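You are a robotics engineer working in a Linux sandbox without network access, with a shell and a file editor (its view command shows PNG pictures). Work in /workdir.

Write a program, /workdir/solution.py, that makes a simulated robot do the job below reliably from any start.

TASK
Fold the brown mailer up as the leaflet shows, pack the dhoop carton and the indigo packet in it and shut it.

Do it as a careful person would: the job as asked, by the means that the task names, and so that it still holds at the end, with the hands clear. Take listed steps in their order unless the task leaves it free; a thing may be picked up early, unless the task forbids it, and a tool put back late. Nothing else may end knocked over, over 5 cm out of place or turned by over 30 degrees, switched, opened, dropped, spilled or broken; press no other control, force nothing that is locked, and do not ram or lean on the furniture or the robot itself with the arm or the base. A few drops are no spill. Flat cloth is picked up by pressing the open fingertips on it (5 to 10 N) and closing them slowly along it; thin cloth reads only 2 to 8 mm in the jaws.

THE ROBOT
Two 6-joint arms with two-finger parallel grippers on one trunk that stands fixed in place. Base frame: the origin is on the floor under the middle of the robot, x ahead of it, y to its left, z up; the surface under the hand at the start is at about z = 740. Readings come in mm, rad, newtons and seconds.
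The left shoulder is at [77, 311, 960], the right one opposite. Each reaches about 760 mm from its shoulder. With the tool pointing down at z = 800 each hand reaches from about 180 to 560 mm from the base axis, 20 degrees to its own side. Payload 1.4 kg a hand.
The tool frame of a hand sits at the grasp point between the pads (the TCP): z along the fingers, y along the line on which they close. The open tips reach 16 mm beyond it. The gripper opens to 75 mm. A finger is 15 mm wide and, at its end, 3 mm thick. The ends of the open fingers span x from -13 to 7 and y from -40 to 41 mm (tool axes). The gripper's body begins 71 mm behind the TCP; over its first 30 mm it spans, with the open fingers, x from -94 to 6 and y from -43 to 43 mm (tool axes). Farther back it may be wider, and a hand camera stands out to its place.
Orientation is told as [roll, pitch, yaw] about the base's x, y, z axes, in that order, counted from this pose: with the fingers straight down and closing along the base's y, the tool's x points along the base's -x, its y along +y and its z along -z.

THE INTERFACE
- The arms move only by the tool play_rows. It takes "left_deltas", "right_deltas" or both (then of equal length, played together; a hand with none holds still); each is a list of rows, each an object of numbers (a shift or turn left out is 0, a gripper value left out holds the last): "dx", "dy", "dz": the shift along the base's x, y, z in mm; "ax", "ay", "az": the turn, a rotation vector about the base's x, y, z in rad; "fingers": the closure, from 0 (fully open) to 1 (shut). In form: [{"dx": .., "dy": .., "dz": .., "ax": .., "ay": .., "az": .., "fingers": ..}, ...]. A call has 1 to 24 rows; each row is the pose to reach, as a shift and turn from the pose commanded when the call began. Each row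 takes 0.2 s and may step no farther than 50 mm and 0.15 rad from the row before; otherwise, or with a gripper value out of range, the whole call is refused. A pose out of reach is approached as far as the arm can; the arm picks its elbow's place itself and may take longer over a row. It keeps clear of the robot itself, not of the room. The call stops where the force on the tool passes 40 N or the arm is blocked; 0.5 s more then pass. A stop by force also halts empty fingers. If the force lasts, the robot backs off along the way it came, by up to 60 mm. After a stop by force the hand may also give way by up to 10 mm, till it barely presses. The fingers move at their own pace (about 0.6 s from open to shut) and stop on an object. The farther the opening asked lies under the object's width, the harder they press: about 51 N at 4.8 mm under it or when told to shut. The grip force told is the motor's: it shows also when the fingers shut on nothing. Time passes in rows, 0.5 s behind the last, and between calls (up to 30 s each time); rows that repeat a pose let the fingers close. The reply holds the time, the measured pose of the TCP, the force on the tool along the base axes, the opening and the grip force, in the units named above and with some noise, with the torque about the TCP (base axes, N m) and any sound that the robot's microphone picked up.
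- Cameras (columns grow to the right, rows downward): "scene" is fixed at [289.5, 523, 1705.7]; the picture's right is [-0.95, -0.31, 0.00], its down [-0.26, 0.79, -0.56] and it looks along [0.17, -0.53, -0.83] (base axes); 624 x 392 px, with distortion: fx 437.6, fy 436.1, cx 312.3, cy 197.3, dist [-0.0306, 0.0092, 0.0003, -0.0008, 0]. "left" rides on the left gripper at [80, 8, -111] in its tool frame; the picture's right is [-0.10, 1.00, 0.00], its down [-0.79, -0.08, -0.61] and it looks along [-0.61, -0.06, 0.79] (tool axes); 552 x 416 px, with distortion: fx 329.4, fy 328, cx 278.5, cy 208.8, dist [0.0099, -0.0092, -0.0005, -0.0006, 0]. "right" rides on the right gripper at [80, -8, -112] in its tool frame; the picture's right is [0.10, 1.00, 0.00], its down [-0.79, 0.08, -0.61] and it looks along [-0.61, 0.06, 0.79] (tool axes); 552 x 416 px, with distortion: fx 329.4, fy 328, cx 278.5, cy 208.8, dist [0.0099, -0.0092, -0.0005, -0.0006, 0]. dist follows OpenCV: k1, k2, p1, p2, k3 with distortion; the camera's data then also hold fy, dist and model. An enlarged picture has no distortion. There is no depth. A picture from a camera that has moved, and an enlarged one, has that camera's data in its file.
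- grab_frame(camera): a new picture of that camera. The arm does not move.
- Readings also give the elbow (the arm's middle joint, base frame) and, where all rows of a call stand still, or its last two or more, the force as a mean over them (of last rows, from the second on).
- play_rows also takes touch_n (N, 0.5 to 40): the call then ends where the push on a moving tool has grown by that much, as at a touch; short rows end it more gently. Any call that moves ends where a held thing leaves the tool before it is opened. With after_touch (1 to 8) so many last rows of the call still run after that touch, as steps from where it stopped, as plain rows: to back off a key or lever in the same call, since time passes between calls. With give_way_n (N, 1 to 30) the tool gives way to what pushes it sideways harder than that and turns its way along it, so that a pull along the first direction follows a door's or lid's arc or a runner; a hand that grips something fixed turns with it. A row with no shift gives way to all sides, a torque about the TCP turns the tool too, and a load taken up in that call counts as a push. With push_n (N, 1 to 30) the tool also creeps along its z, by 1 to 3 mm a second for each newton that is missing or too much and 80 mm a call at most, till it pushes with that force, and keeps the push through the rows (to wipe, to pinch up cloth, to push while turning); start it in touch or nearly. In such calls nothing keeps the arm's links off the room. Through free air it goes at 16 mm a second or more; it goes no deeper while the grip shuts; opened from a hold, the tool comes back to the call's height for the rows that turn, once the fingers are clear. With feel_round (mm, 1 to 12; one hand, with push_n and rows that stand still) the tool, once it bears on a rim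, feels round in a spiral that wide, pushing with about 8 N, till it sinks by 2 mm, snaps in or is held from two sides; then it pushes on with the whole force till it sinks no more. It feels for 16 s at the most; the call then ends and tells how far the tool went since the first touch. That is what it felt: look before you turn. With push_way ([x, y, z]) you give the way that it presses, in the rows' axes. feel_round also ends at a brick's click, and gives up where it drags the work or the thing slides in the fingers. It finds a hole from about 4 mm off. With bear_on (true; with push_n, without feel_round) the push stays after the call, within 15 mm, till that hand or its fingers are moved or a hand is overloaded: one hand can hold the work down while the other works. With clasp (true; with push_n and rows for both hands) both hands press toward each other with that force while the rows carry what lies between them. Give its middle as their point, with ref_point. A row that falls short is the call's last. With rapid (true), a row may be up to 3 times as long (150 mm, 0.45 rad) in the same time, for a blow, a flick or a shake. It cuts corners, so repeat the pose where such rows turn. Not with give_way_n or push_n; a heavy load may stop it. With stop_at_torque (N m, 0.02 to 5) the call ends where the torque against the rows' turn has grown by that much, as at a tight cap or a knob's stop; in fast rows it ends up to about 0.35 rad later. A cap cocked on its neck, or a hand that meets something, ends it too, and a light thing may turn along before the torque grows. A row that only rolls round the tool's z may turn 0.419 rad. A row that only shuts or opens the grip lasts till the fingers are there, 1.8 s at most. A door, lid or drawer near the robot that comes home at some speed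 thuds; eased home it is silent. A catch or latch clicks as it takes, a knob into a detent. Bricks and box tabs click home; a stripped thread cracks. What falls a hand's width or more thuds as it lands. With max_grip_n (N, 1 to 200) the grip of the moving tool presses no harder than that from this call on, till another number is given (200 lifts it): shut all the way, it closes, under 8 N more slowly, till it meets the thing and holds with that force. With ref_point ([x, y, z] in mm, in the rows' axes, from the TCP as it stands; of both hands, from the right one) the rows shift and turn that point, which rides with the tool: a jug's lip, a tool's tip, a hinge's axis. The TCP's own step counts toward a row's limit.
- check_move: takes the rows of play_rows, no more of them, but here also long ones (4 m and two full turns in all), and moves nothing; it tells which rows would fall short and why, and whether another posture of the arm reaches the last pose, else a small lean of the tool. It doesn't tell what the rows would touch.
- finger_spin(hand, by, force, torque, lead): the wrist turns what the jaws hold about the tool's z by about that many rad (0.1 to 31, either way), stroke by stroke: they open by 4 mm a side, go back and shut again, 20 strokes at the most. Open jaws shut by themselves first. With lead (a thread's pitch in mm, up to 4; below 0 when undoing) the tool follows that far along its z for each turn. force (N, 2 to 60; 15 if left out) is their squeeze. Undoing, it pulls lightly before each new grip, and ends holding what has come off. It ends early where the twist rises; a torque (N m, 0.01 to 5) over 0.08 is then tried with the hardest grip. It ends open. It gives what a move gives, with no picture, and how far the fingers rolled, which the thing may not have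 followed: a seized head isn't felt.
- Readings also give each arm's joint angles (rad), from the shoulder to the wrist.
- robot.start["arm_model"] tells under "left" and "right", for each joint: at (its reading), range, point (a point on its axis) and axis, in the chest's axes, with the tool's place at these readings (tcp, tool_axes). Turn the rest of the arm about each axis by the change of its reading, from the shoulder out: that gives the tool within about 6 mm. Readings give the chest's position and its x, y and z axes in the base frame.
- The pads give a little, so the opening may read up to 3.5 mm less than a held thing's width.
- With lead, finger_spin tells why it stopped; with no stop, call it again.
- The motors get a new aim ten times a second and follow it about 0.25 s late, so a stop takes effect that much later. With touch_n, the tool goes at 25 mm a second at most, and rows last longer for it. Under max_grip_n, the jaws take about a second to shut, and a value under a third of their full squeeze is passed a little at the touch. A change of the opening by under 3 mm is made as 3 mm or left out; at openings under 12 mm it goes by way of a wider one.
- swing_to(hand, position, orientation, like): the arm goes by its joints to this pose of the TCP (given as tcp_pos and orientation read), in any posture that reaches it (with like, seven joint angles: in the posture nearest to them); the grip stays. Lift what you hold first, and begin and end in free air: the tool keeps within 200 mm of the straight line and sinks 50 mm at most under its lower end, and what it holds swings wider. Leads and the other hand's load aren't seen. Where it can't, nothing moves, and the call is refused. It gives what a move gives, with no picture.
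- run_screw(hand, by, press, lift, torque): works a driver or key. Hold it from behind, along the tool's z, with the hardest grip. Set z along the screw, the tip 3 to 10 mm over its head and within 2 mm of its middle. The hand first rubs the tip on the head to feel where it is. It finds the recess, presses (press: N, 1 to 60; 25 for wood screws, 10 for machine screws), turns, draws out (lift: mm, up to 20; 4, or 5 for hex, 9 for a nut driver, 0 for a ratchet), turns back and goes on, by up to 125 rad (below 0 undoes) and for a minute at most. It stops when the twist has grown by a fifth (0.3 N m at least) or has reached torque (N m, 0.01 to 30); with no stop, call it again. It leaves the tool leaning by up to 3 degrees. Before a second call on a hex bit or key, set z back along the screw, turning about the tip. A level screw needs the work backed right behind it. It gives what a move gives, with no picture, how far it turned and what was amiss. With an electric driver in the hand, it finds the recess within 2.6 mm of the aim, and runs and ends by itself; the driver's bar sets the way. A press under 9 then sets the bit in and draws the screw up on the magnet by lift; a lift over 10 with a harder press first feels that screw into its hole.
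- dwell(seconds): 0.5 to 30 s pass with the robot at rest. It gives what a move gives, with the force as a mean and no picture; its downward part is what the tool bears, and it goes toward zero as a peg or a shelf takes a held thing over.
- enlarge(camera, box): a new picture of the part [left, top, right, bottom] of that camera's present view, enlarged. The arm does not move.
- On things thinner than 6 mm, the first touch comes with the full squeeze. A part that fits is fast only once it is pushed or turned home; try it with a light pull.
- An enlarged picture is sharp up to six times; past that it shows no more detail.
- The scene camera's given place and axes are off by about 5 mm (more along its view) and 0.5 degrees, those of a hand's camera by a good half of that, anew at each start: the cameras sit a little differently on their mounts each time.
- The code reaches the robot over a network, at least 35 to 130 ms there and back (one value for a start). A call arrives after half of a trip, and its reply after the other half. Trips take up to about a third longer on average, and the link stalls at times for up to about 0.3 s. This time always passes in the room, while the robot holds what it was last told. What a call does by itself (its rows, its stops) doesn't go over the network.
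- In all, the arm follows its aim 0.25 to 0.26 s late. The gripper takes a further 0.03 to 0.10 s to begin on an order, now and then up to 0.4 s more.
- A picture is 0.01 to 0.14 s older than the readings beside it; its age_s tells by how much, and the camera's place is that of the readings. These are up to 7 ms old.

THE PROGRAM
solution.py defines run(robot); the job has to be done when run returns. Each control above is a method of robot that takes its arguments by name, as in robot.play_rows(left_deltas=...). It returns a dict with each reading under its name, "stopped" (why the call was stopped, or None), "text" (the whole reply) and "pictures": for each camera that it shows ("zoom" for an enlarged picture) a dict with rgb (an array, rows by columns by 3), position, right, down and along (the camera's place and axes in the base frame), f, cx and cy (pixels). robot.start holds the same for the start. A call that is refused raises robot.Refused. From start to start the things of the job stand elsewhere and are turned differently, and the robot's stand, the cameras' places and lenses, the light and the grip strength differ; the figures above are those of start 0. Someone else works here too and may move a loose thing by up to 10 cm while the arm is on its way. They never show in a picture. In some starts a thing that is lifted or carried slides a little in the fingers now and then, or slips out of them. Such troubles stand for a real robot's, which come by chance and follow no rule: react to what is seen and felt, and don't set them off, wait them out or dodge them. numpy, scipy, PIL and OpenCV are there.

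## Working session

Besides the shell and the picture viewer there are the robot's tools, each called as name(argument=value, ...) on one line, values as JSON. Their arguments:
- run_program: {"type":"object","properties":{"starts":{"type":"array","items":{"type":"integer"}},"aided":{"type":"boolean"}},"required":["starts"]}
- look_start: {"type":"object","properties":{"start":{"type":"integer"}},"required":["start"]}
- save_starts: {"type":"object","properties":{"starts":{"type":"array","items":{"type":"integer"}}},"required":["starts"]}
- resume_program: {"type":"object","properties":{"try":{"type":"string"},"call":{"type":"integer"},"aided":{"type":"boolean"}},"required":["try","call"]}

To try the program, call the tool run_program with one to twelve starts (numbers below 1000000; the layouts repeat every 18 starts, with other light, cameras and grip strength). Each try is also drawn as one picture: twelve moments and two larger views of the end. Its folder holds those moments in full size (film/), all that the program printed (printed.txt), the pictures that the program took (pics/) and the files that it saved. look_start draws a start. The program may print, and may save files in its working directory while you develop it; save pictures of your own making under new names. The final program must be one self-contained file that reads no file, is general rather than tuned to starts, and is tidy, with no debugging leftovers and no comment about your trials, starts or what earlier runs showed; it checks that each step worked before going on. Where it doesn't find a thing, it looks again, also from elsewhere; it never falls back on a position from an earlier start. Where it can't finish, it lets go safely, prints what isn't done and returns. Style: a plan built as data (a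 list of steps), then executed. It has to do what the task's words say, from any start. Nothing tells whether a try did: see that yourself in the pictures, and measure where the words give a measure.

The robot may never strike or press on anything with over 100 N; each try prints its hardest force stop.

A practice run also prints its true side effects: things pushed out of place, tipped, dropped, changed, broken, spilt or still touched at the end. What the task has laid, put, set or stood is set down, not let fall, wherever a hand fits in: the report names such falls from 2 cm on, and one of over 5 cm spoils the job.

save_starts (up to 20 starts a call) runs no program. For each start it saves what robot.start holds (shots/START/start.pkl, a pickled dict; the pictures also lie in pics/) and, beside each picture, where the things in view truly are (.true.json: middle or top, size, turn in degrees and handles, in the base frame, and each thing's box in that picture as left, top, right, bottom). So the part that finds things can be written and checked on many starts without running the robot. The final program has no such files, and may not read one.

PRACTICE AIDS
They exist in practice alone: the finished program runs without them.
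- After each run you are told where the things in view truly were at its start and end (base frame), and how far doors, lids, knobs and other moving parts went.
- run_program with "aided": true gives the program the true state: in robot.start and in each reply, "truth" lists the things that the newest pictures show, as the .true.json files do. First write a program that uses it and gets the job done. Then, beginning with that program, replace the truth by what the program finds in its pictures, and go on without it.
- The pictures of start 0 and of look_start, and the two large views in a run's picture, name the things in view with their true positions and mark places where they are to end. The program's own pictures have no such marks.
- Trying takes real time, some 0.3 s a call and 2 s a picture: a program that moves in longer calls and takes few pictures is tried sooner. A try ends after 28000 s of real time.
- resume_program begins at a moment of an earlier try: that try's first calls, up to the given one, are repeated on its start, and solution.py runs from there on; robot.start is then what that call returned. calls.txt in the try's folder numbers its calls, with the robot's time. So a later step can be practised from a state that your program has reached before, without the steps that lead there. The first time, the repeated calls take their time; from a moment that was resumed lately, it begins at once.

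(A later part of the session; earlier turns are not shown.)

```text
truly, at the start (base frame, mm): brown mailer middle [327.0, 25.0, 741.0], turned -65.0 degrees; dhoop carton middle [307.0, 367.0, 749.0], turned 95.0 degrees; brown mailer inside top [331.0, 27.0, 743.0], turned -65.0 degrees; indigo packet middle [535.0, -221.0, 751.0], turned -108.0 degrees; brown mailer left back ear middle [359.0, 167.0, 741.0], turned to 0.0 degrees (shut 90.0, open 0.0); brown mailer right front ear middle [295.0, -116.0, 741.0], turned to -0.0 degrees (shut 90.0, open 0.0); brown mailer right outer wall middle [380.0, -89.0, 741.0], turned to -0.0 degrees (shut 90.0, open 0.0); brown mailer front wall middle [247.0, -11.0, 741.0], turned to 0.0 degrees (shut 90.0, open 0.0); brown mailer left wall top middle [260.0, 173.0, 741.0], turned to 0.0 degrees (shut 90.0, open 0.0); brown mailer right wall top middle [395.0, -122.0, 741.0], turned to 0.0 degrees (shut 90.0, open 0.0); brown mailer left outer wall middle [275.0, 140.0, 741.0], turned to -0.0 degrees (shut 90.0, open 0.0); brown mailer left inner wall middle [245.0, 205.0, 741.0], turned to 0.0 degrees (shut 90.0, open 0.0); brown mailer left lid wing middle [444.0, 195.0, 741.0], turned to 0.0 degrees (shut 90.0, open 0.0); brown mailer right inner wall middle [409.0, -154.0, 741.0], turned to 0.0 degrees (shut 90.0, open 0.0); brown mailer right back ear middle [455.0, -43.0, 741.0], turned to 0.0 degrees (shut 90.0, open 0.0); brown mailer back wall middle [408.0, 63.0, 741.0], turned to -0.0 degrees (shut 90.0, open 0.0)
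truly, at the end (base frame, mm): brown mailer middle [443.0, 10.0, 741.0], turned -92.0 degrees; brown mailer right wall top middle [440.0, -80.0, 807.0], turned to 88.8 degrees (shut 90.0, open 0.0); brown mailer left wall top middle [445.0, 100.0, 807.0], turned to 88.3 degrees (shut 90.0, open 0.0); brown mailer right lid wing middle [442.0, -71.0, 780.0], turned to 93.5 degrees (shut 90.0, open 0.0); brown mailer left lid wing middle [446.0, 88.0, 780.0], turned to 97.6 degrees (shut 90.0, open 0.0); brown mailer lid middle [443.0, 10.0, 804.0], turned to 91.3 degrees (shut 90.0, open 0.0); brown mailer right front ear middle [408.0, -79.0, 773.0], turned to 89.5 degrees (shut 90.0, open 0.0); brown mailer right inner wall middle [440.0, -77.0, 775.0], turned to 90.6 degrees (shut 90.0, open 0.0); brown mailer right outer wall middle [440.0, -84.0, 774.0], turned to 89.6 degrees (shut 90.0, open 0.0); brown mailer left front ear middle [414.0, 101.0, 773.0], turned to 89.5 degrees (shut 90.0, open 0.0); brown mailer left inner wall middle [445.0, 96.0, 775.0], turned to 91.0 degrees (shut 90.0, open 0.0); brown mailer left outer wall middle [446.0, 103.0, 774.0], turned to 89.6 degrees (shut 90.0, open 0.0); brown mailer front wall middle [386.0, 11.0, 774.0], turned to 89.2 degrees (shut 90.0, open 0.0); brown mailer tuck flap middle [389.0, 11.0, 773.0], turned to 88.3 degrees (shut 90.0, open 0.0); brown mailer back wall middle [499.0, 8.0, 774.0], turned to 91.1 degrees (shut 90.0, open 0.0); mailer leaflet middle [784.0, 36.0, 873.0], turned -89.0 degrees
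truly, parts that move: brown mailer left back ear turns from 90 (shut) to 0 (open) degrees: 0 at the start, -15 to 145.1 on the way, 89.5 at the end; brown mailer right front ear turns from 90 (shut) to 0 (open) degrees: -0 at the start, -6.7 to 145.4 on the way, 89.5 at the end; brown mailer right outer wall turns from 90 (shut) to 0 (open) degrees: -0 at the start, -5.5 to 90.4 on the way, 89.6 at the end; brown mailer front wall turns from 90 (shut) to 0 (open) degrees: 0 at the start, -0.9 to 139.4 on the way, 89.2 at the end; brown mailer left wall top turns from 90 (shut) to 0 (open) degrees: 0 at the start, -0.1 to 96.5 on the way, 88.3 at the end; brown mailer right wall top turns from 90 (shut) to 0 (open) degrees: 0 at the start, 0 to 92.2 on the way, 88.8 at the end; brown mailer left outer wall turns from 90 (shut) to 0 (open) degrees: -0 at the start, -5.5 to 90.5 on the way, 89.6 at the end; brown mailer left inner wall turns from 90 (shut) to 0 (open) degrees: 0 at the start, 0 to 108.2 on the way, 91 at the end

start 268: the program ran to its end; ended at 850 s after 446 calls; force stops 0; side effects: none; picture: runs/153_start268/film.png
truly, at the start (base frame, mm): brown mailer middle [361.0, -9.0, 741.0], turned -59.0 degrees; dhoop carton middle [348.0, 294.0, 749.0], turned -9.0 degrees; brown mailer inside top [364.0, -7.0, 743.0], turned -59.0 degrees; indigo packet middle [407.0, -253.0, 751.0], turned -74.0 degrees; brown mailer left inner wall middle [259.0, 160.0, 741.0], turned to 0.0 degrees (shut 90.0, open 0.0); brown mailer right front ear middle [345.0, -153.0, 741.0], turned to -0.0 degrees (shut 90.0, open 0.0); brown mailer left wall top middle [277.0, 130.0, 741.0], turned to 0.0 degrees (shut 90.0, open 0.0); brown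 mailer left back ear middle [377.0, 135.0, 741.0], turned to 0.0 degrees (shut 90.0, open 0.0); brown mailer left lid wing middle [458.0, 173.0, 741.0], turned to 0.0 degrees (shut 90.0, open 0.0); brown mailer right inner wall middle [463.0, -178.0, 741.0], turned to 0.0 degrees (shut 90.0, open 0.0); brown mailer left outer wall middle [296.0, 99.0, 741.0], turned to -0.0 degrees (shut 90.0, open 0.0); brown mailer right wall top middle [445.0, -148.0, 741.0], turned to 0.0 degrees (shut 90.0, open 0.0)
truly, at the end (base frame, mm): brown mailer middle [448.0, 10.0, 741.0], turned -88.0 degrees; brown mailer left wall top middle [444.0, 100.0, 807.0], turned to 88.1 degrees (shut 90.0, open 0.0); brown mailer right wall top middle [451.0, -80.0, 807.0], turned to 89.5 degrees (shut 90.0, open 0.0); brown mailer left lid wing middle [445.0, 89.0, 780.0], turned to 97.4 degrees (shut 90.0, open 0.0); brown mailer right lid wing middle [452.0, -71.0, 780.0], turned to 93.5 degrees (shut 90.0, open 0.0); brown mailer lid middle [448.0, 10.0, 804.0], turned to 91.3 degrees (shut 90.0, open 0.0); brown mailer right front ear middle [420.0, -82.0, 773.0], turned to 89.5 degrees (shut 90.0, open 0.0); brown mailer left inner wall middle [444.0, 96.0, 775.0], turned to 91.3 degrees (shut 90.0, open 0.0); brown mailer left outer wall middle [444.0, 103.0, 774.0], turned to 89.6 degrees (shut 90.0, open 0.0); brown mailer right inner wall middle [451.0, -77.0, 775.0], turned to 89.9 degrees (shut 90.0, open 0.0); brown mailer right outer wall middle [452.0, -84.0, 774.0], turned to 89.6 degrees (shut 90.0, open 0.0); brown mailer left front ear middle [412.0, 98.0, 773.0], turned to 89.5 degrees (shut 90.0, open 0.0); brown mailer front wall middle [391.0, 7.0, 774.0], turned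 to 89.3 degrees (shut 90.0, open 0.0); brown mailer tuck flap middle [394.0, 7.0, 773.0], turned to 88.3 degrees (shut 90.0, open 0.0); brown mailer back wall middle [503.0, 12.0, 774.0], turned to 91.1 degrees (shut 90.0, open 0.0); mailer leaflet middle [747.0, 16.0, 873.0], turned -91.0 degrees
truly, parts that move: brown mailer left inner wall turns from 90 (shut) to 0 (open) degrees: 0 at the start, 0 to 106.6 on the way, 91.3 at the end; brown mailer right front ear turns from 90 (shut) to 0 (open) degrees: -0 at the start, -6.7 to 145.1 on the way, 89.5 at the end; brown mailer left wall top turns from 90 (shut) to 0 (open) degrees: 0 at the start, -0.9 to 92.1 on the way, 88.1 at the end; brown mailer left back ear turns from 90 (shut) to 0 (open) degrees: 0 at the start, -15 to 144.7 on the way, 89.5 at the end; brown mailer left lid wing turns from 90 (shut) to 0 (open) degrees: 0 at the start, -3 to 155 on the way, 97.4 at the end; brown mailer right inner wall turns from 90 (shut) to 0 (open) degrees: 0 at the start, 0 to 106.2 on the way, 89.9 at the end; brown mailer left outer wall turns from 90 (shut) to 0 (open) degrees: -0 at the start, -4.9 to 90.4 on the way, 89.6 at the end; brown mailer right wall top turns from 90 (shut) to 0 (open) degrees: 0 at the start, 0 to 97.2 on the way, 89.5 at the end
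the dhoop carton does not show squarely between the fingers

start 269: the program ran to its end; ended at 803 s after 412 calls; force stops 1, the hardest at 40 N; side effects: none; picture: runs/153_start269/film.png
truly, at the start (base frame, mm): brown mailer middle [380.0, 66.0, 741.0], turned -121.0 degrees; dhoop carton middle [471.0, 373.0, 749.0], turned -153.0 degrees; brown mailer inside top [384.0, 64.0, 743.0], turned -121.0 degrees; indigo packet middle [461.0, -221.0, 751.0], turned 45.0 degrees; brown mailer left front ear middle [365.0, 210.0, 741.0], turned to -0.0 degrees (shut 90.0, open 0.0); brown mailer front wall middle [305.0, 112.0, 741.0], turned to 0.0 degrees (shut 90.0, open 0.0); brown mailer left outer wall middle [446.0, 174.0, 741.0], turned to -0.0 degrees (shut 90.0, open 0.0); brown mailer left wall top middle [465.0, 204.0, 741.0], turned to 0.0 degrees (shut 90.0, open 0.0); brown mailer right wall top middle [296.0, -72.0, 741.0], turned to 0.0 degrees (shut 90.0, open 0.0); brown mailer left inner wall middle [483.0, 234.0, 741.0], turned to 0.0 degrees (shut 90.0, open 0.0); brown mailer right outer wall middle [315.0, -41.0, 741.0], turned to -0.0 degrees (shut 90.0, open 0.0); brown mailer right inner wall middle [277.0, -102.0, 741.0], turned to 0.0 degrees (shut 90.0, open 0.0); brown mailer right front ear middle [246.0, 14.0, 741.0], turned to -0.0 degrees (shut 90.0, open 0.0); brown mailer right back ear middle [395.0, -78.0, 741.0], turned to 0.0 degrees (shut 90.0, open 0.0); brown mailer left back ear middle [515.0, 119.0, 741.0], turned to 0.0 degrees (shut 90.0, open 0.0); brown mailer back wall middle [456.0, 20.0, 741.0], turned to -0.0 degrees (shut 90.0, open 0.0)
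truly, at the end (base frame, mm): brown mailer middle [432.0, -1.0, 741.0], turned -91.0 degrees; brown mailer right wall top middle [430.0, -91.0, 807.0], turned to 89.2 degrees (shut 90.0, open 0.0); brown mailer left wall top middle [433.0, 89.0, 807.0], turned to 87.5 degrees (shut 90.0, open 0.0); brown mailer right lid wing middle [431.0, -81.0, 780.0], turned to 94.2 degrees (shut 90.0, open 0.0); brown mailer left lid wing middle [434.0, 78.0, 780.0], turned to 96.3 degrees (shut 90.0, open 0.0); brown mailer lid middle [432.0, -1.0, 804.0], turned to 91.3 degrees (shut 90.0, open 0.0); brown mailer right inner wall middle [430.0, -87.0, 775.0], turned to 90.2 degrees (shut 90.0, open 0.0); brown mailer right outer wall middle [430.0, -94.0, 774.0], turned to 89.6 degrees (shut 90.0, open 0.0); brown mailer right front ear middle [398.0, -90.0, 773.0], turned to 89.5 degrees (shut 90.0, open 0.0); brown mailer left front ear middle [402.0, 90.0, 773.0], turned to 89.5 degrees (shut 90.0, open 0.0); brown mailer left inner wall middle [433.0, 85.0, 775.0], turned to 91.9 degrees (shut 90.0, open 0.0); brown mailer left outer wall middle [434.0, 93.0, 774.0], turned to 89.6 degrees (shut 90.0, open 0.0); brown mailer front wall middle [375.0, 0.0, 774.0], turned to 89.2 degrees (shut 90.0, open 0.0); brown mailer tuck flap middle [378.0, 0.0, 773.0], turned to 88.3 degrees (shut 90.0, open 0.0); brown mailer back wall middle [488.0, -2.0, 774.0], turned to 91.1 degrees (shut 90.0, open 0.0); mailer leaflet middle [820.0, 31.0, 873.0], turned -95.0 degrees
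truly, parts that move: brown mailer left front ear turns from 90 (shut) to 0 (open) degrees: -0 at the start, -6.6 to 145.1 on the way, 89.5 at the end; brown mailer front wall turns from 90 (shut) to 0 (open) degrees: 0 at the start, -1.2 to 139.3 on the way, 89.2 at the end; brown mailer left outer wall turns from 90 (shut) to 0 (open) degrees: -0 at the start, -5.3 to 90.5 on the way, 89.6 at the end; brown mailer left wall top turns from 90 (shut) to 0 (open) degrees: 0 at the start, 0 to 90.4 on the way, 87.5 at the end; brown mailer right wall top turns from 90 (shut) to 0 (open) degrees: 0 at the start, 0 to 97.2 on the way, 89.2 at the end; brown mailer left inner wall turns from 90 (shut) to 0 (open) degrees: 0 at the start, 0 to 121.6 on the way, 91.9 at the end; brown mailer right outer wall turns from 90 (shut) to 0 (open) degrees: -0 at the start, -5.2 to 90.4 on the way, 89.6 at the end; brown mailer right inner wall turns from 90 (shut) to 0 (open) degrees: 0 at the start, 0 to 104.2 on the way, 90.2 at the end
the indigo packet does not show squarely between the fingers

start 270: the program ran to its end; ended at 931 s after 464 calls; force stops 0; side effects: none; picture: runs/153_start270/film.png
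truly, at the start (base frame, mm): brown mailer middle [413.0, -31.0, 741.0], turned -110.0 degrees; dhoop carton middle [397.0, 266.0, 749.0], turned -153.0 degrees; brown mailer inside top [417.0, -32.0, 743.0], turned -110.0 degrees; indigo packet middle [637.0, -256.0, 751.0], turned -96.0 degrees; brown mailer right inner wall middle [345.0, -216.0, 741.0], turned to 0.0 degrees (shut 90.0, open 0.0); brown mailer right wall top middle [358.0, -183.0, 741.0], turned to 0.0 degrees (shut 90.0, open 0.0); yellow t-shirt middle [494.0, -860.0, 742.0], its own corners (two of the hem, then the upper outer ends) [[289.0, -1011.0, 742.0], [290.0, -710.0, 743.0], [596.0, -630.0, 743.0], [596.0, -1091.0, 743.0]], the middle of its top edge [674.0, -860.0, 742.0], 100% lying open; brown mailer right outer wall middle [370.0, -149.0, 741.0], turned to -0.0 degrees (shut 90.0, open 0.0); brown mailer right back ear middle [456.0, -169.0, 741.0], turned to 0.0 degrees (shut 90.0, open 0.0)
truly, at the end (base frame, mm): brown mailer middle [440.0, 7.0, 741.0], turned -88.0 degrees; brown mailer right wall top middle [444.0, -83.0, 807.0], turned to 88.8 degrees (shut 90.0, open 0.0); brown mailer left wall top middle [436.0, 97.0, 807.0], turned to 87.3 degrees (shut 90.0, open 0.0); brown mailer right lid wing middle [444.0, -71.0, 780.0], turned to 99.6 degrees (shut 90.0, open 0.0); brown mailer left lid wing middle [438.0, 85.0, 781.0], turned to 101.0 degrees (shut 90.0, open 0.0); brown mailer lid middle [440.0, 7.0, 804.0], turned to 91.3 degrees (shut 90.0, open 0.0); brown mailer right front ear middle [412.0, -84.0, 773.0], turned to 89.5 degrees (shut 90.0, open 0.0); brown mailer right inner wall middle [444.0, -79.0, 775.0], turned to 90.6 degrees (shut 90.0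, open 0.0); brown mailer right outer wall middle [444.0, -86.0, 774.0], turned to 89.6 degrees (shut 90.0, open 0.0); brown mailer left inner wall middle [436.0, 94.0, 775.0], turned to 92.0 degrees (shut 90.0, open 0.0); brown mailer left outer wall middle [436.0, 101.0, 774.0], turned to 89.6 degrees (shut 90.0, open 0.0); brown mailer left front ear middle [405.0, 96.0, 773.0], turned to 89.5 degrees (shut 90.0, open 0.0); brown mailer front wall middle [383.0, 5.0, 774.0], turned to 89.2 degrees (shut 90.0, open 0.0); brown mailer tuck flap middle [386.0, 5.0, 773.0], turned to 88.3 degrees (shut 90.0, open 0.0); brown mailer back wall middle [496.0, 10.0, 774.0], turned to 91.1 degrees (shut 90.0, open 0.0); mailer leaflet middle [841.0, 19.0, 873.0], turned -89.0 degrees
truly, parts that move: brown mailer right inner wall turns from 90 (shut) to 0 (open) degrees: 0 at the start, 0 to 110.5 on the way, 90.6 at the end; brown mailer right wall top turns from 90 (shut) to 0 (open) degrees: 0 at the start, -0.8 to 90.3 on the way, 88.8 at the end; brown mailer right outer wall turns from 90 (shut) to 0 (open) degrees: -0 at the start, -6 to 90.4 on the way, 89.6 at the end; brown mailer right back ear turns from 90 (shut) to 0 (open) degrees: 0 at the start, -14.8 to 144.7 on the way, 89.5 at the end; brown mailer left front ear turns from 90 (shut) to 0 (open) degrees: -0 at the start, -6 to 144.4 on the way, 89.5 at the end; brown mailer left outer wall turns from 90 (shut) to 0 (open) degrees: -0 at the start, -6 to 90.4 on the way, 89.6 at the end; brown mailer front wall turns from 90 (shut) to 0 (open) degrees: 0 at the start, -1.3 to 138.9 on the way, 89.2 at the end; brown mailer left wall top turns from 90 (shut) to 0 (open) degrees: 0 at the start, 0 to 90.3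 on the way, 87.3 at the end
fold the wings: the left hand is not on its wing
fold the wings: the left hand is not on its wing

start 271: the program ran to its end; ended at 873 s after 429 calls; force stops 0; side effects: none; picture: runs/153_start271/film.png
truly, at the start (base frame, mm): brown mailer middle [332.0, 98.0, 741.0], turned -103.0 degrees; dhoop carton middle [603.0, 239.0, 749.0], turned 90.0 degrees; brown mailer inside top [336.0, 97.0, 743.0], turned -103.0 degrees; indigo packet middle [561.0, -287.0, 751.0], turned -27.0 degrees; brown mailer left front ear middle [273.0, 231.0, 741.0], turned to -0.0 degrees (shut 90.0, open 0.0); brown mailer front wall middle [245.0, 119.0, 741.0], turned to 0.0 degrees (shut 90.0, open 0.0); brown mailer left outer wall middle [361.0, 221.0, 741.0], turned to -0.0 degrees (shut 90.0, open 0.0); brown mailer left wall top middle [369.0, 256.0, 741.0], turned to 0.0 degrees (shut 90.0, open 0.0); brown mailer left inner wall middle [377.0, 290.0, 741.0], turned to 0.0 degrees (shut 90.0, open 0.0); brown mailer left back ear middle [444.0, 190.0, 741.0], turned to 0.0 degrees (shut 90.0, open 0.0); brown mailer back wall middle [418.0, 78.0, 741.0], turned to -0.0 degrees (shut 90.0, open 0.0); brown mailer right front ear middle [220.0, 7.0, 741.0], turned to -0.0 degrees (shut 90.0, open 0.0); brown mailer right outer wall middle [302.0, -24.0, 741.0], turned to -0.0 degrees (shut 90.0, open 0.0); yellow t-shirt middle [444.0, -760.0, 742.0], its own corners (two of the hem, then the upper outer ends) [[239.0, -911.0, 742.0], [240.0, -610.0, 743.0], [546.0, -530.0, 743.0], [546.0, -991.0, 743.0]], the middle of its top edge [625.0, -760.0, 742.0], 100% lying open; brown mailer right wall top middle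 [294.0, -59.0, 741.0], turned to 0.0 degrees (shut 90.0, open 0.0); brown mailer right back ear middle [390.0, -34.0, 741.0], turned to 0.0 degrees (shut 90.0, open 0.0)
truly, at the end (base frame, mm): brown mailer middle [442.0, -27.0, 741.0], turned -91.0 degrees; brown mailer left wall top middle [443.0, 63.0, 807.0], turned to 88.9 degrees (shut 90.0, open 0.0); brown mailer right wall top middle [440.0, -117.0, 807.0], turned to 89.1 degrees (shut 90.0, open 0.0); brown mailer left lid wing middle [444.0, 52.0, 780.0], turned to 97.2 degrees (shut 90.0, open 0.0); brown mailer right lid wing middle [441.0, -108.0, 780.0], turned to 93.3 degrees (shut 90.0, open 0.0); brown mailer left front ear middle [411.0, 63.0, 773.0], turned to 89.5 degrees (shut 90.0, open 0.0); brown mailer left outer wall middle [443.0, 66.0, 774.0], turned to 89.6 degrees (shut 90.0, open 0.0); brown mailer left inner wall middle [443.0, 59.0, 775.0], turned to 90.5 degrees (shut 90.0, open 0.0); brown mailer lid middle [442.0, -27.0, 804.0], turned to 91.3 degrees (shut 90.0, open 0.0); brown mailer right front ear middle [408.0, -117.0, 773.0], turned to 89.5 degrees (shut 90.0, open 0.0); brown mailer right inner wall middle [440.0, -114.0, 775.0], turned to 90.3 degrees (shut 90.0, open 0.0); brown mailer right outer wall middle [440.0, -121.0, 774.0], turned to 89.6 degrees (shut 90.0, open 0.0); brown mailer front wall middle [385.0, -26.0, 774.0], turned to 89.2 degrees (shut 90.0, open 0.0); brown mailer tuck flap middle [388.0, -26.0, 773.0], turned to 88.3 degrees (shut 90.0, open 0.0); brown mailer back wall middle [498.0, -28.0, 774.0], turned to 91.1 degrees (shut 90.0, open 0.0); mailer leaflet middle [777.0, 19.0, 873.0], turned -87.0 degrees
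truly, parts that move: brown mailer left front ear turns from 90 (shut) to 0 (open) degrees: -0 at the start, -6.7 to 144.6 on the way, 89.5 at the end; brown mailer front wall turns from 90 (shut) to 0 (open) degrees: 0 at the start, -1.1 to 139.7 on the way, 89.2 at the end; brown mailer left outer wall turns from 90 (shut) to 0 (open) degrees: -0 at the start, -4.5 to 90.5 on the way, 89.6 at the end; brown mailer left wall top turns from 90 (shut) to 0 (open) degrees: 0 at the start, -0.5 to 96.3 on the way, 88.9 at the end; brown mailer left inner wall turns from 90 (shut) to 0 (open) degrees: 0 at the start, 0 to 106.2 on the way, 90.5 at the end; brown mailer left back ear turns from 90 (shut) to 0 (open) degrees: 0 at the start, -18.3 to 145.1 on the way, 89.5 at the end; brown mailer back wall turns from 90 (shut) to 0 (open) degrees: -0 at the start, -0 to 144.3 on the way, 91.1 at the end; brown mailer right front ear turns from 90 (shut) to 0 (open) degrees: -0 at the start, -6.7 to 145.5 on the way, 89.5 at the end
the indigo packet does not show squarely between the fingers

start 272: the program ran to its end; ended at 1023 s after 526 calls; force stops 0; side effects: none; picture: runs/153_start272/film.png
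truly, at the start (base frame, mm): brown mailer middle [345.0, 46.0, 741.0], turned -83.0 degrees; dhoop carton middle [416.0, 356.0, 749.0], turned -131.0 degrees; brown mailer inside top [349.0, 46.0, 743.0], turned -83.0 degrees; indigo packet middle [522.0, -187.0, 751.0], turned -137.0 degrees; brown mailer left inner wall middle [320.0, 241.0, 741.0], turned to 0.0 degrees (shut 90.0, open 0.0); brown mailer left wall top middle [324.0, 206.0, 741.0], turned to 0.0 degrees (shut 90.0, open 0.0); brown mailer left outer wall middle [329.0, 171.0, 741.0], turned to -0.0 degrees (shut 90.0, open 0.0); brown mailer left back ear middle [417.0, 171.0, 741.0], turned to 0.0 degrees (shut 90.0, open 0.0); brown mailer left front ear middle [243.0, 149.0, 741.0], turned to -0.0 degrees (shut 90.0, open 0.0); brown mailer left lid wing middle [506.0, 173.0, 741.0], turned to 0.0 degrees (shut 90.0, open 0.0); brown mailer back wall middle [433.0, 57.0, 741.0], turned to -0.0 degrees (shut 90.0, open 0.0); brown mailer front wall middle [257.0, 34.0, 741.0], turned to 0.0 degrees (shut 90.0, open 0.0); brown mailer lid middle [520.0, 68.0, 741.0], turned to -0.0 degrees (shut 90.0, open 0.0); brown mailer right outer wall middle [361.0, -79.0, 741.0], turned to -0.0 degrees (shut 90.0, open 0.0); brown mailer right back ear middle [446.0, -57.0, 741.0], turned to 0.0 degrees (shut 90.0, open 0.0); brown mailer right front ear middle [272.0, -79.0, 741.0], turned to -0.0 degrees (shut 90.0, open 0.0)
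truly, at the end (base frame, mm): brown mailer middle [448.0, -6.0, 741.0], turned -87.0 degrees; brown mailer right wall top middle [453.0, -96.0, 807.0], turned to 88.3 degrees (shut 90.0, open 0.0); brown mailer left wall top middle [444.0, 84.0, 807.0], turned to 88.5 degrees (shut 90.0, open 0.0); brown mailer right lid wing middle [454.0, -83.0, 781.0], turned to 101.6 degrees (shut 90.0, open 0.0); brown mailer left lid wing middle [446.0, 71.0, 781.0], turned to 101.1 degrees (shut 90.0, open 0.0); brown mailer right front ear middle [421.0, -98.0, 773.0], turned to 89.5 degrees (shut 90.0, open 0.0); brown mailer lid middle [449.0, -6.0, 804.0], turned to 91.3 degrees (shut 90.0, open 0.0); brown mailer right inner wall middle [453.0, -93.0, 775.0], turned to 91.0 degrees (shut 90.0, open 0.0); brown mailer right outer wall middle [453.0, -100.0, 774.0], turned to 89.6 degrees (shut 90.0, open 0.0); brown mailer left outer wall middle [444.0, 87.0, 774.0], turned to 89.6 degrees (shut 90.0, open 0.0); brown mailer left inner wall middle [444.0, 80.0, 775.0], turned to 90.8 degrees (shut 90.0, open 0.0); brown mailer left front ear middle [412.0, 82.0, 773.0], turned to 89.5 degrees (shut 90.0, open 0.0); brown mailer front wall middle [392.0, -9.0, 774.0], turned to 89.3 degrees (shut 90.0, open 0.0); brown mailer tuck flap middle [395.0, -9.0, 773.0], turned to 88.3 degrees (shut 90.0, open 0.0); brown mailer back wall middle [504.0, -3.0, 774.0], turned to 91.1 degrees (shut 90.0, open 0.0); mailer leaflet middle [781.0, 30.0, 873.0], turned -94.0 degrees
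truly, parts that move: brown mailer left inner wall turns from 90 (shut) to 0 (open) degrees: 0 at the start, 0 to 110.7 on the way, 90.8 at the end; brown mailer left wall top turns from 90 (shut) to 0 (open) degrees: 0 at the start, -0.2 to 97.8 on the way, 88.5 at the end; brown mailer left outer wall turns from 90 (shut) to 0 (open) degrees: -0 at the start, -5.1 to 90.4 on the way, 89.6 at the end; brown mailer left back ear turns from 90 (shut) to 0 (open) degrees: 0 at the start, -14.4 to 145.1 on the way, 89.5 at the end; brown mailer left front ear turns from 90 (shut) to 0 (open) degrees: -0 at the start, -6.2 to 144.6 on the way, 89.5 at the end; brown mailer left lid wing turns from 90 (shut) to 0 (open) degrees: 0 at the start, -2.6 to 172 on the way, 101.1 at the end; brown mailer back wall turns from 90 (shut) to 0 (open) degrees: -0 at the start, -0 to 143 on the way, 91.1 at the end; brown mailer front wall turns from 90 (shut) to 0 (open) degrees: 0 at the start, -1.3 to 139 on the way, 89.3 at the end
fold the wings: the left hand is not on its wing
fold the wings: the left hand is not on its wing
fold the wings: the left hand is not on its wing

start 273: the program ran to its end; ended at 836 s after 424 calls; force stops 0; side effects: none; picture: runs/153_start273/film.png
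truly, at the start (base frame, mm): brown mailer middle [452.0, 93.0, 741.0], turned -66.0 degrees; dhoop carton middle [499.0, 363.0, 749.0], turned -39.0 degrees; brown mailer inside top [455.0, 94.0, 743.0], turned -66.0 degrees; indigo packet middle [536.0, -344.0, 751.0], turned -102.0 degrees; brown mailer left inner wall middle [371.0, 273.0, 741.0], turned to 0.0 degrees (shut 90.0, open 0.0); brown mailer left wall top middle [386.0, 241.0, 741.0], turned to 0.0 degrees (shut 90.0, open 0.0); brown mailer left outer wall middle [400.0, 208.0, 741.0], turned to -0.0 degrees (shut 90.0, open 0.0); brown mailer left front ear middle [325.0, 162.0, 741.0], turned to -0.0 degrees (shut 90.0, open 0.0); brown mailer left back ear middle [485.0, 234.0, 741.0], turned to 0.0 degrees (shut 90.0, open 0.0); yellow t-shirt middle [544.0, -810.0, 742.0], its own corners (two of the hem, then the upper outer ends) [[339.0, -961.0, 742.0], [340.0, -660.0, 743.0], [646.0, -580.0, 743.0], [646.0, -1041.0, 743.0]], the middle of its top edge [724.0, -810.0, 742.0], 100% lying open
truly, at the end (base frame, mm): brown mailer middle [432.0, -8.0, 741.0], turned -91.0 degrees; brown mailer right wall top middle [430.0, -98.0, 807.0], turned to 89.0 degrees (shut 90.0, open 0.0); brown mailer left wall top middle [434.0, 82.0, 807.0], turned to 88.0 degrees (shut 90.0, open 0.0); brown mailer right lid wing middle [431.0, -88.0, 780.0], turned to 94.1 degrees (shut 90.0, open 0.0); brown mailer left lid wing middle [435.0, 71.0, 780.0], turned to 96.3 degrees (shut 90.0, open 0.0); brown mailer lid middle [432.0, -8.0, 804.0], turned to 91.3 degrees (shut 90.0, open 0.0); brown mailer right front ear middle [398.0, -97.0, 773.0], turned to 89.5 degrees (shut 90.0, open 0.0);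 brown mailer left front ear middle [402.0, 83.0, 773.0], turned to 89.5 degrees (shut 90.0, open 0.0); brown mailer right inner wall middle [430.0, -95.0, 775.0], turned to 90.4 degrees (shut 90.0, open 0.0); brown mailer right outer wall middle [429.0, -102.0, 774.0], turned to 89.6 degrees (shut 90.0, open 0.0); brown mailer left inner wall middle [434.0, 78.0, 775.0], turned to 91.3 degrees (shut 90.0, open 0.0); brown mailer left outer wall middle [434.0, 85.0, 774.0], turned to 89.6 degrees (shut 90.0, open 0.0); brown mailer front wall middle [375.0, -7.0, 774.0], turned to 89.2 degrees (shut 90.0, open 0.0); brown mailer tuck flap middle [378.0, -7.0, 773.0], turned to 88.3 degrees (shut 90.0, open 0.0); brown mailer back wall middle [488.0, -10.0, 774.0], turned to 91.1 degrees (shut 90.0, open 0.0)
truly, parts that move: brown mailer left inner wall turns from 90 (shut) to 0 (open) degrees: 0 at the start, 0 to 109.7 on the way, 91.3 at the end; brown mailer left wall top turns from 90 (shut) to 0 (open) degrees: 0 at the start, -0.5 to 90.2 on the way, 88 at the end; brown mailer left outer wall turns from 90 (shut) to 0 (open) degrees: -0 at the start, -5.9 to 90.4 on the way, 89.6 at the end; brown mailer left front ear turns from 90 (shut) to 0 (open) degrees: -0 at the start, -6.2 to 144.7 on the way, 89.5 at the end; brown mailer left back ear turns from 90 (shut) to 0 (open) degrees: 0 at the start, -13.5 to 145.3 on the way, 89.5 at the end; brown mailer front wall turns from 90 (shut) to 0 (open) degrees: 0 at the start, -1.4 to 139.1 on the way, 89.2 at the end; brown mailer back wall turns from 90 (shut) to 0 (open) degrees: -0 at the start, -0.2 to 142.6 on the way, 91.1 at the end; brown mailer right front ear turns from 90 (shut) to 0 (open) degrees: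 -0 at the start, -6.2 to 145.3 on the way, 89.5 at the end
the dhoop carton does not show squarely between the fingers
pack the indigo packet: the right hand holds 7.8 mm

start 274: the program ran to its end; ended at 948 s after 482 calls; force stops 0; side effects: none; picture: runs/153_start274/film.png
truly, at the start (base frame, mm): brown mailer middle [353.0, 71.0, 741.0], turned -109.0 degrees; dhoop carton middle [475.0, 373.0, 749.0], turned -53.0 degrees; brown mailer inside top [357.0, 70.0, 743.0], turned -109.0 degrees; indigo packet middle [353.0, -294.0, 751.0], turned -130.0 degrees; brown mailer right outer wall middle [312.0, -48.0, 741.0], turned to -0.0 degrees (shut 90.0, open 0.0); brown mailer right front ear middle [233.0, -9.0, 741.0], turned to -0.0 degrees (shut 90.0, open 0.0); brown mailer right wall top middle [301.0, -82.0, 741.0], turned to 0.0 degrees (shut 90.0, open 0.0); brown mailer right inner wall middle [289.0, -115.0, 741.0], turned to 0.0 degrees (shut 90.0, open 0.0); brown mailer right back ear middle [399.0, -66.0, 741.0], turned to 0.0 degrees (shut 90.0, open 0.0); brown mailer front wall middle [269.0, 100.0, 741.0], turned to 0.0 degrees (shut 90.0, open 0.0); brown mailer back wall middle [437.0, 42.0, 741.0], turned to -0.0 degrees (shut 90.0, open 0.0); brown mailer right lid wing middle [486.0, -86.0, 741.0], turned to 0.0 degrees (shut 90.0, open 0.0); brown mailer left front ear middle [308.0, 208.0, 741.0], turned to -0.0 degrees (shut 90.0, open 0.0); brown mailer lid middle [520.0, 14.0, 741.0], turned to -0.0 degrees (shut 90.0, open 0.0); brown mailer left outer wall middle [394.0, 190.0, 741.0], turned to -0.0 degrees (shut 90.0, open 0.0); brown mailer left back ear middle [473.0, 151.0, 741.0], turned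 to 0.0 degrees (shut 90.0, open 0.0)
truly, at the end (base frame, mm): brown mailer middle [438.0, -10.0, 741.0], turned -90.0 degrees; brown mailer right wall top middle [439.0, -100.0, 807.0], turned to 89.0 degrees (shut 90.0, open 0.0); brown mailer left wall top middle [438.0, 81.0, 807.0], turned to 88.8 degrees (shut 90.0, open 0.0); brown mailer right lid wing middle [440.0, -90.0, 780.0], turned to 94.5 degrees (shut 90.0, open 0.0); brown mailer left lid wing middle [439.0, 70.0, 780.0], turned to 96.0 degrees (shut 90.0, open 0.0); brown mailer right front ear middle [407.0, -100.0, 773.0], turned to 89.5 degrees (shut 90.0, open 0.0); brown mailer lid middle [439.0, -10.0, 804.0], turned to 91.3 degrees (shut 90.0, open 0.0); brown mailer right inner wall middle [439.0, -96.0, 775.0], turned to 90.4 degrees (shut 90.0, open 0.0); brown mailer right outer wall middle [439.0, -103.0, 774.0], turned to 89.6 degrees (shut 90.0, open 0.0); brown mailer left front ear middle [406.0, 80.0, 773.0], turned to 89.5 degrees (shut 90.0, open 0.0); brown mailer left inner wall middle [438.0, 77.0, 775.0], turned to 90.6 degrees (shut 90.0, open 0.0); brown mailer left outer wall middle [438.0, 84.0, 774.0], turned to 89.6 degrees (shut 90.0, open 0.0); brown mailer front wall middle [381.0, -10.0, 774.0], turned to 89.2 degrees (shut 90.0, open 0.0); brown mailer tuck flap middle [384.0, -10.0, 773.0], turned to 88.3 degrees (shut 90.0, open 0.0); brown mailer back wall middle [494.0, -9.0, 774.0], turned to 91.1 degrees (shut 90.0, open 0.0); mailer leaflet middle [780.0, -2.0, 873.0], turned -90.0 degrees
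truly, parts that move: brown mailer right outer wall turns from 90 (shut) to 0 (open) degrees: -0 at the start, -4.7 to 90.5 on the way, 89.6 at the end; brown mailer right front ear turns from 90 (shut) to 0 (open) degrees: -0 at the start, -6.7 to 145.5 on the way, 89.5 at the end; brown mailer right wall top turns from 90 (shut) to 0 (open) degrees: 0 at the start, 0 to 97.7 on the way, 89 at the end; brown mailer right inner wall turns from 90 (shut) to 0 (open) degrees: 0 at the start, 0 to 106.5 on the way, 90.4 at the end; brown mailer right back ear turns from 90 (shut) to 0 (open) degrees: 0 at the start, -13.2 to 144.7 on the way, 89.5 at the end; brown mailer front wall turns from 90 (shut) to 0 (open) degrees: 0 at the start, -1.3 to 139.5 on the way, 89.2 at the end; brown mailer back wall turns from 90 (shut) to 0 (open) degrees: -0 at the start, -0.1 to 143.7 on the way, 91.1 at the end; brown mailer right lid wing turns from 90 (shut) to 0 (open) degrees: 0 at the start, -0.6 to 148.5 on the way, 94.5 at the end
pack the dhoop carton: the left hand holds 0.0 mm

start 275: the program ran to its end; ended at 810 s after 398 calls; force stops 0; side effects: none; picture: runs/153_start275/film.png
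truly, at the start (base frame, mm): brown mailer middle [393.0, 37.0, 741.0], turned -84.0 degrees; dhoop carton middle [391.0, 367.0, 749.0], turned 173.0 degrees; brown mailer inside top [397.0, 38.0, 743.0], turned -84.0 degrees; indigo packet middle [427.0, -303.0, 751.0], turned -109.0 degrees; brown mailer right front ear middle [317.0, -86.0, 741.0], turned to -0.0 degrees (shut 90.0, open 0.0); brown mailer right outer wall middle [406.0, -88.0, 741.0], turned to -0.0 degrees (shut 90.0, open 0.0); brown mailer right wall top middle [409.0, -124.0, 741.0], turned to 0.0 degrees (shut 90.0, open 0.0); brown mailer front wall middle [304.0, 28.0, 741.0], turned to 0.0 degrees (shut 90.0, open 0.0); brown mailer right inner wall middle [413.0, -159.0, 741.0], turned to 0.0 degrees (shut 90.0, open 0.0); brown mailer right back ear middle [492.0, -68.0, 741.0], turned to 0.0 degrees (shut 90.0, open 0.0); brown mailer left front ear middle [294.0, 143.0, 741.0], turned to -0.0 degrees (shut 90.0, open 0.0); brown mailer back wall middle [481.0, 46.0, 741.0], turned to -0.0 degrees (shut 90.0, open 0.0); brown mailer left outer wall middle [380.0, 162.0, 741.0], turned to -0.0 degrees (shut 90.0, open 0.0); brown mailer left wall top middle [376.0, 198.0, 741.0], turned to 0.0 degrees (shut 90.0, open 0.0); brown mailer left inner wall middle [372.0, 233.0, 741.0], turned to 0.0 degrees (shut 90.0, open 0.0); brown mailer right lid wing middle [579.0, -50.0, 741.0], turned to 0.0 degrees (shut 90.0, open 0.0)
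truly, at the end (base frame, mm): brown mailer middle [445.0, 4.0, 741.0], turned -92.0 degrees; brown mailer left wall top middle [448.0, 94.0, 807.0], turned to 88.7 degrees (shut 90.0, open 0.0); brown mailer right wall top middle [441.0, -86.0, 807.0], turned to 89.5 degrees (shut 90.0, open 0.0); brown mailer left lid wing middle [449.0, 83.0, 780.0], turned to 97.1 degrees (shut 90.0, open 0.0); brown mailer right lid wing middle [443.0, -76.0, 780.0], turned to 93.4 degrees (shut 90.0, open 0.0); brown mailer left front ear middle [417.0, 95.0, 773.0], turned to 89.5 degrees (shut 90.0, open 0.0); brown mailer left inner wall middle [448.0, 90.0, 775.0], turned to 90.7 degrees (shut 90.0, open 0.0); brown mailer left outer wall middle [449.0, 98.0, 774.0], turned to 89.6 degrees (shut 90.0, open 0.0); brown mailer lid middle [445.0, 4.0, 804.0], turned to 91.2 degrees (shut 90.0, open 0.0); brown mailer right inner wall middle [441.0, -82.0, 775.0], turned to 89.9 degrees (shut 90.0, open 0.0); brown mailer right outer wall middle [441.0, -89.0, 774.0], turned to 89.6 degrees (shut 90.0, open 0.0); brown mailer right front ear middle [409.0, -85.0, 773.0], turned to 89.5 degrees (shut 90.0, open 0.0); brown mailer front wall middle [388.0, 6.0, 774.0], turned to 89.2 degrees (shut 90.0, open 0.0); brown mailer tuck flap middle [391.0, 6.0, 773.0], turned to 88.4 degrees (shut 90.0, open 0.0); brown mailer back wall middle [501.0, 2.0, 774.0], turned to 91.2 degrees (shut 90.0, open 0.0); mailer leaflet middle [780.0, 82.0, 873.0], turned -85.0 degrees
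truly, parts that move: brown mailer right front ear turns from 90 (shut) to 0 (open) degrees: -0 at the start, -6.6 to 145.6 on the way, 89.5 at the end; brown mailer right outer wall turns from 90 (shut) to 0 (open) degrees: -0 at the start, -4.5 to 90.4 on the way, 89.6 at the end; brown mailer right wall top turns from 90 (shut) to 0 (open) degrees: 0 at the start, 0 to 90.8 on the way, 89.5 at the end; brown mailer front wall turns from 90 (shut) to 0 (open) degrees: 0 at the start, -1.2 to 139.3 on the way, 89.2 at the end; brown mailer right inner wall turns from 90 (shut) to 0 (open) degrees: 0 at the start, 0 to 110.5 on the way, 89.9 at the end; brown mailer right back ear turns from 90 (shut) to 0 (open) degrees: 0 at the start, -11 to 144.4 on the way, 89.5 at the end; brown mailer left front ear turns from 90 (shut) to 0 (open) degrees: -0 at the start, -6.6 to 144.8 on the way, 89.5 at the end; brown mailer back wall turns from 90 (shut) to 0 (open) degrees: -0 at the start, -0 to 142.4 on the way, 91.2 at the end
```

```bash
cd /workdir; cmp solution.py keep/final_153.py && echo same; python3 dev/inside.py 153; cat dev/inside.py; for d in runs/153_*; do echo "$d: $(cat $d/printed.txt | tr '\n' '|')"; done
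```

```text
same
"""montage per start: last single-camera picture before the wings (items inside) + final two"""
import sys,glob,re,cv2,numpy as np,os
tiles=[]
for d in sorted(glob.glob(f'runs/{sys.argv[1]}_start*')):
    p=sorted(glob.glob(d+'/pics/*.png'),key=lambda f:int(os.path.basename(f).split('_')[0]))
    row=[]
    # the last 6 pictures: look_over(l,r), right, right, l, r ; the one before is the inside look
    for f in (p[-7],p[-2]):
        im=cv2.imread(f); im=im[0:300,90:460]
        cv2.putText(im,d[-3:]+' '+os.path.basename(f)[:-4],(4,16),0,0.5,(0,0,255),2); row.append(cv2.resize(im,None,fx=.68,fy=.68,interpolation=cv2.INTER_AREA))
    tiles.append(np.hstack(row))
while len(tiles)%3: tiles.append(0*tiles[0])
cv2.imwrite('/tmp/a.png',np.vstack([np.hstack(tiles[i:i+3]) for i in range(0,len(tiles),3)]))
runs/153_start264: 
runs/153_start265: 
runs/153_start266: 
runs/153_start267: 
runs/153_start268: the dhoop carton does not show squarely between the fingers|
runs/153_start269: the indigo packet does not show squarely between the fingers|
runs/153_start270: fold the wings: the left hand is not on its wing|fold the wings: the left hand is not on its wing|
runs/153_start271: the indigo packet does not show squarely between the fingers|
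runs/153_start272: fold the wings: the left hand is not on its wing|fold the wings: the left hand is not on its wing|fold the wings: the left hand is not on its wing|
runs/153_start273: the dhoop carton does not show squarely between the fingers|pack the indigo packet: the right hand holds 7.8 mm|
runs/153_start274: pack the dhoop carton: the left hand holds 0.0 mm|
runs/153_start275: 
```

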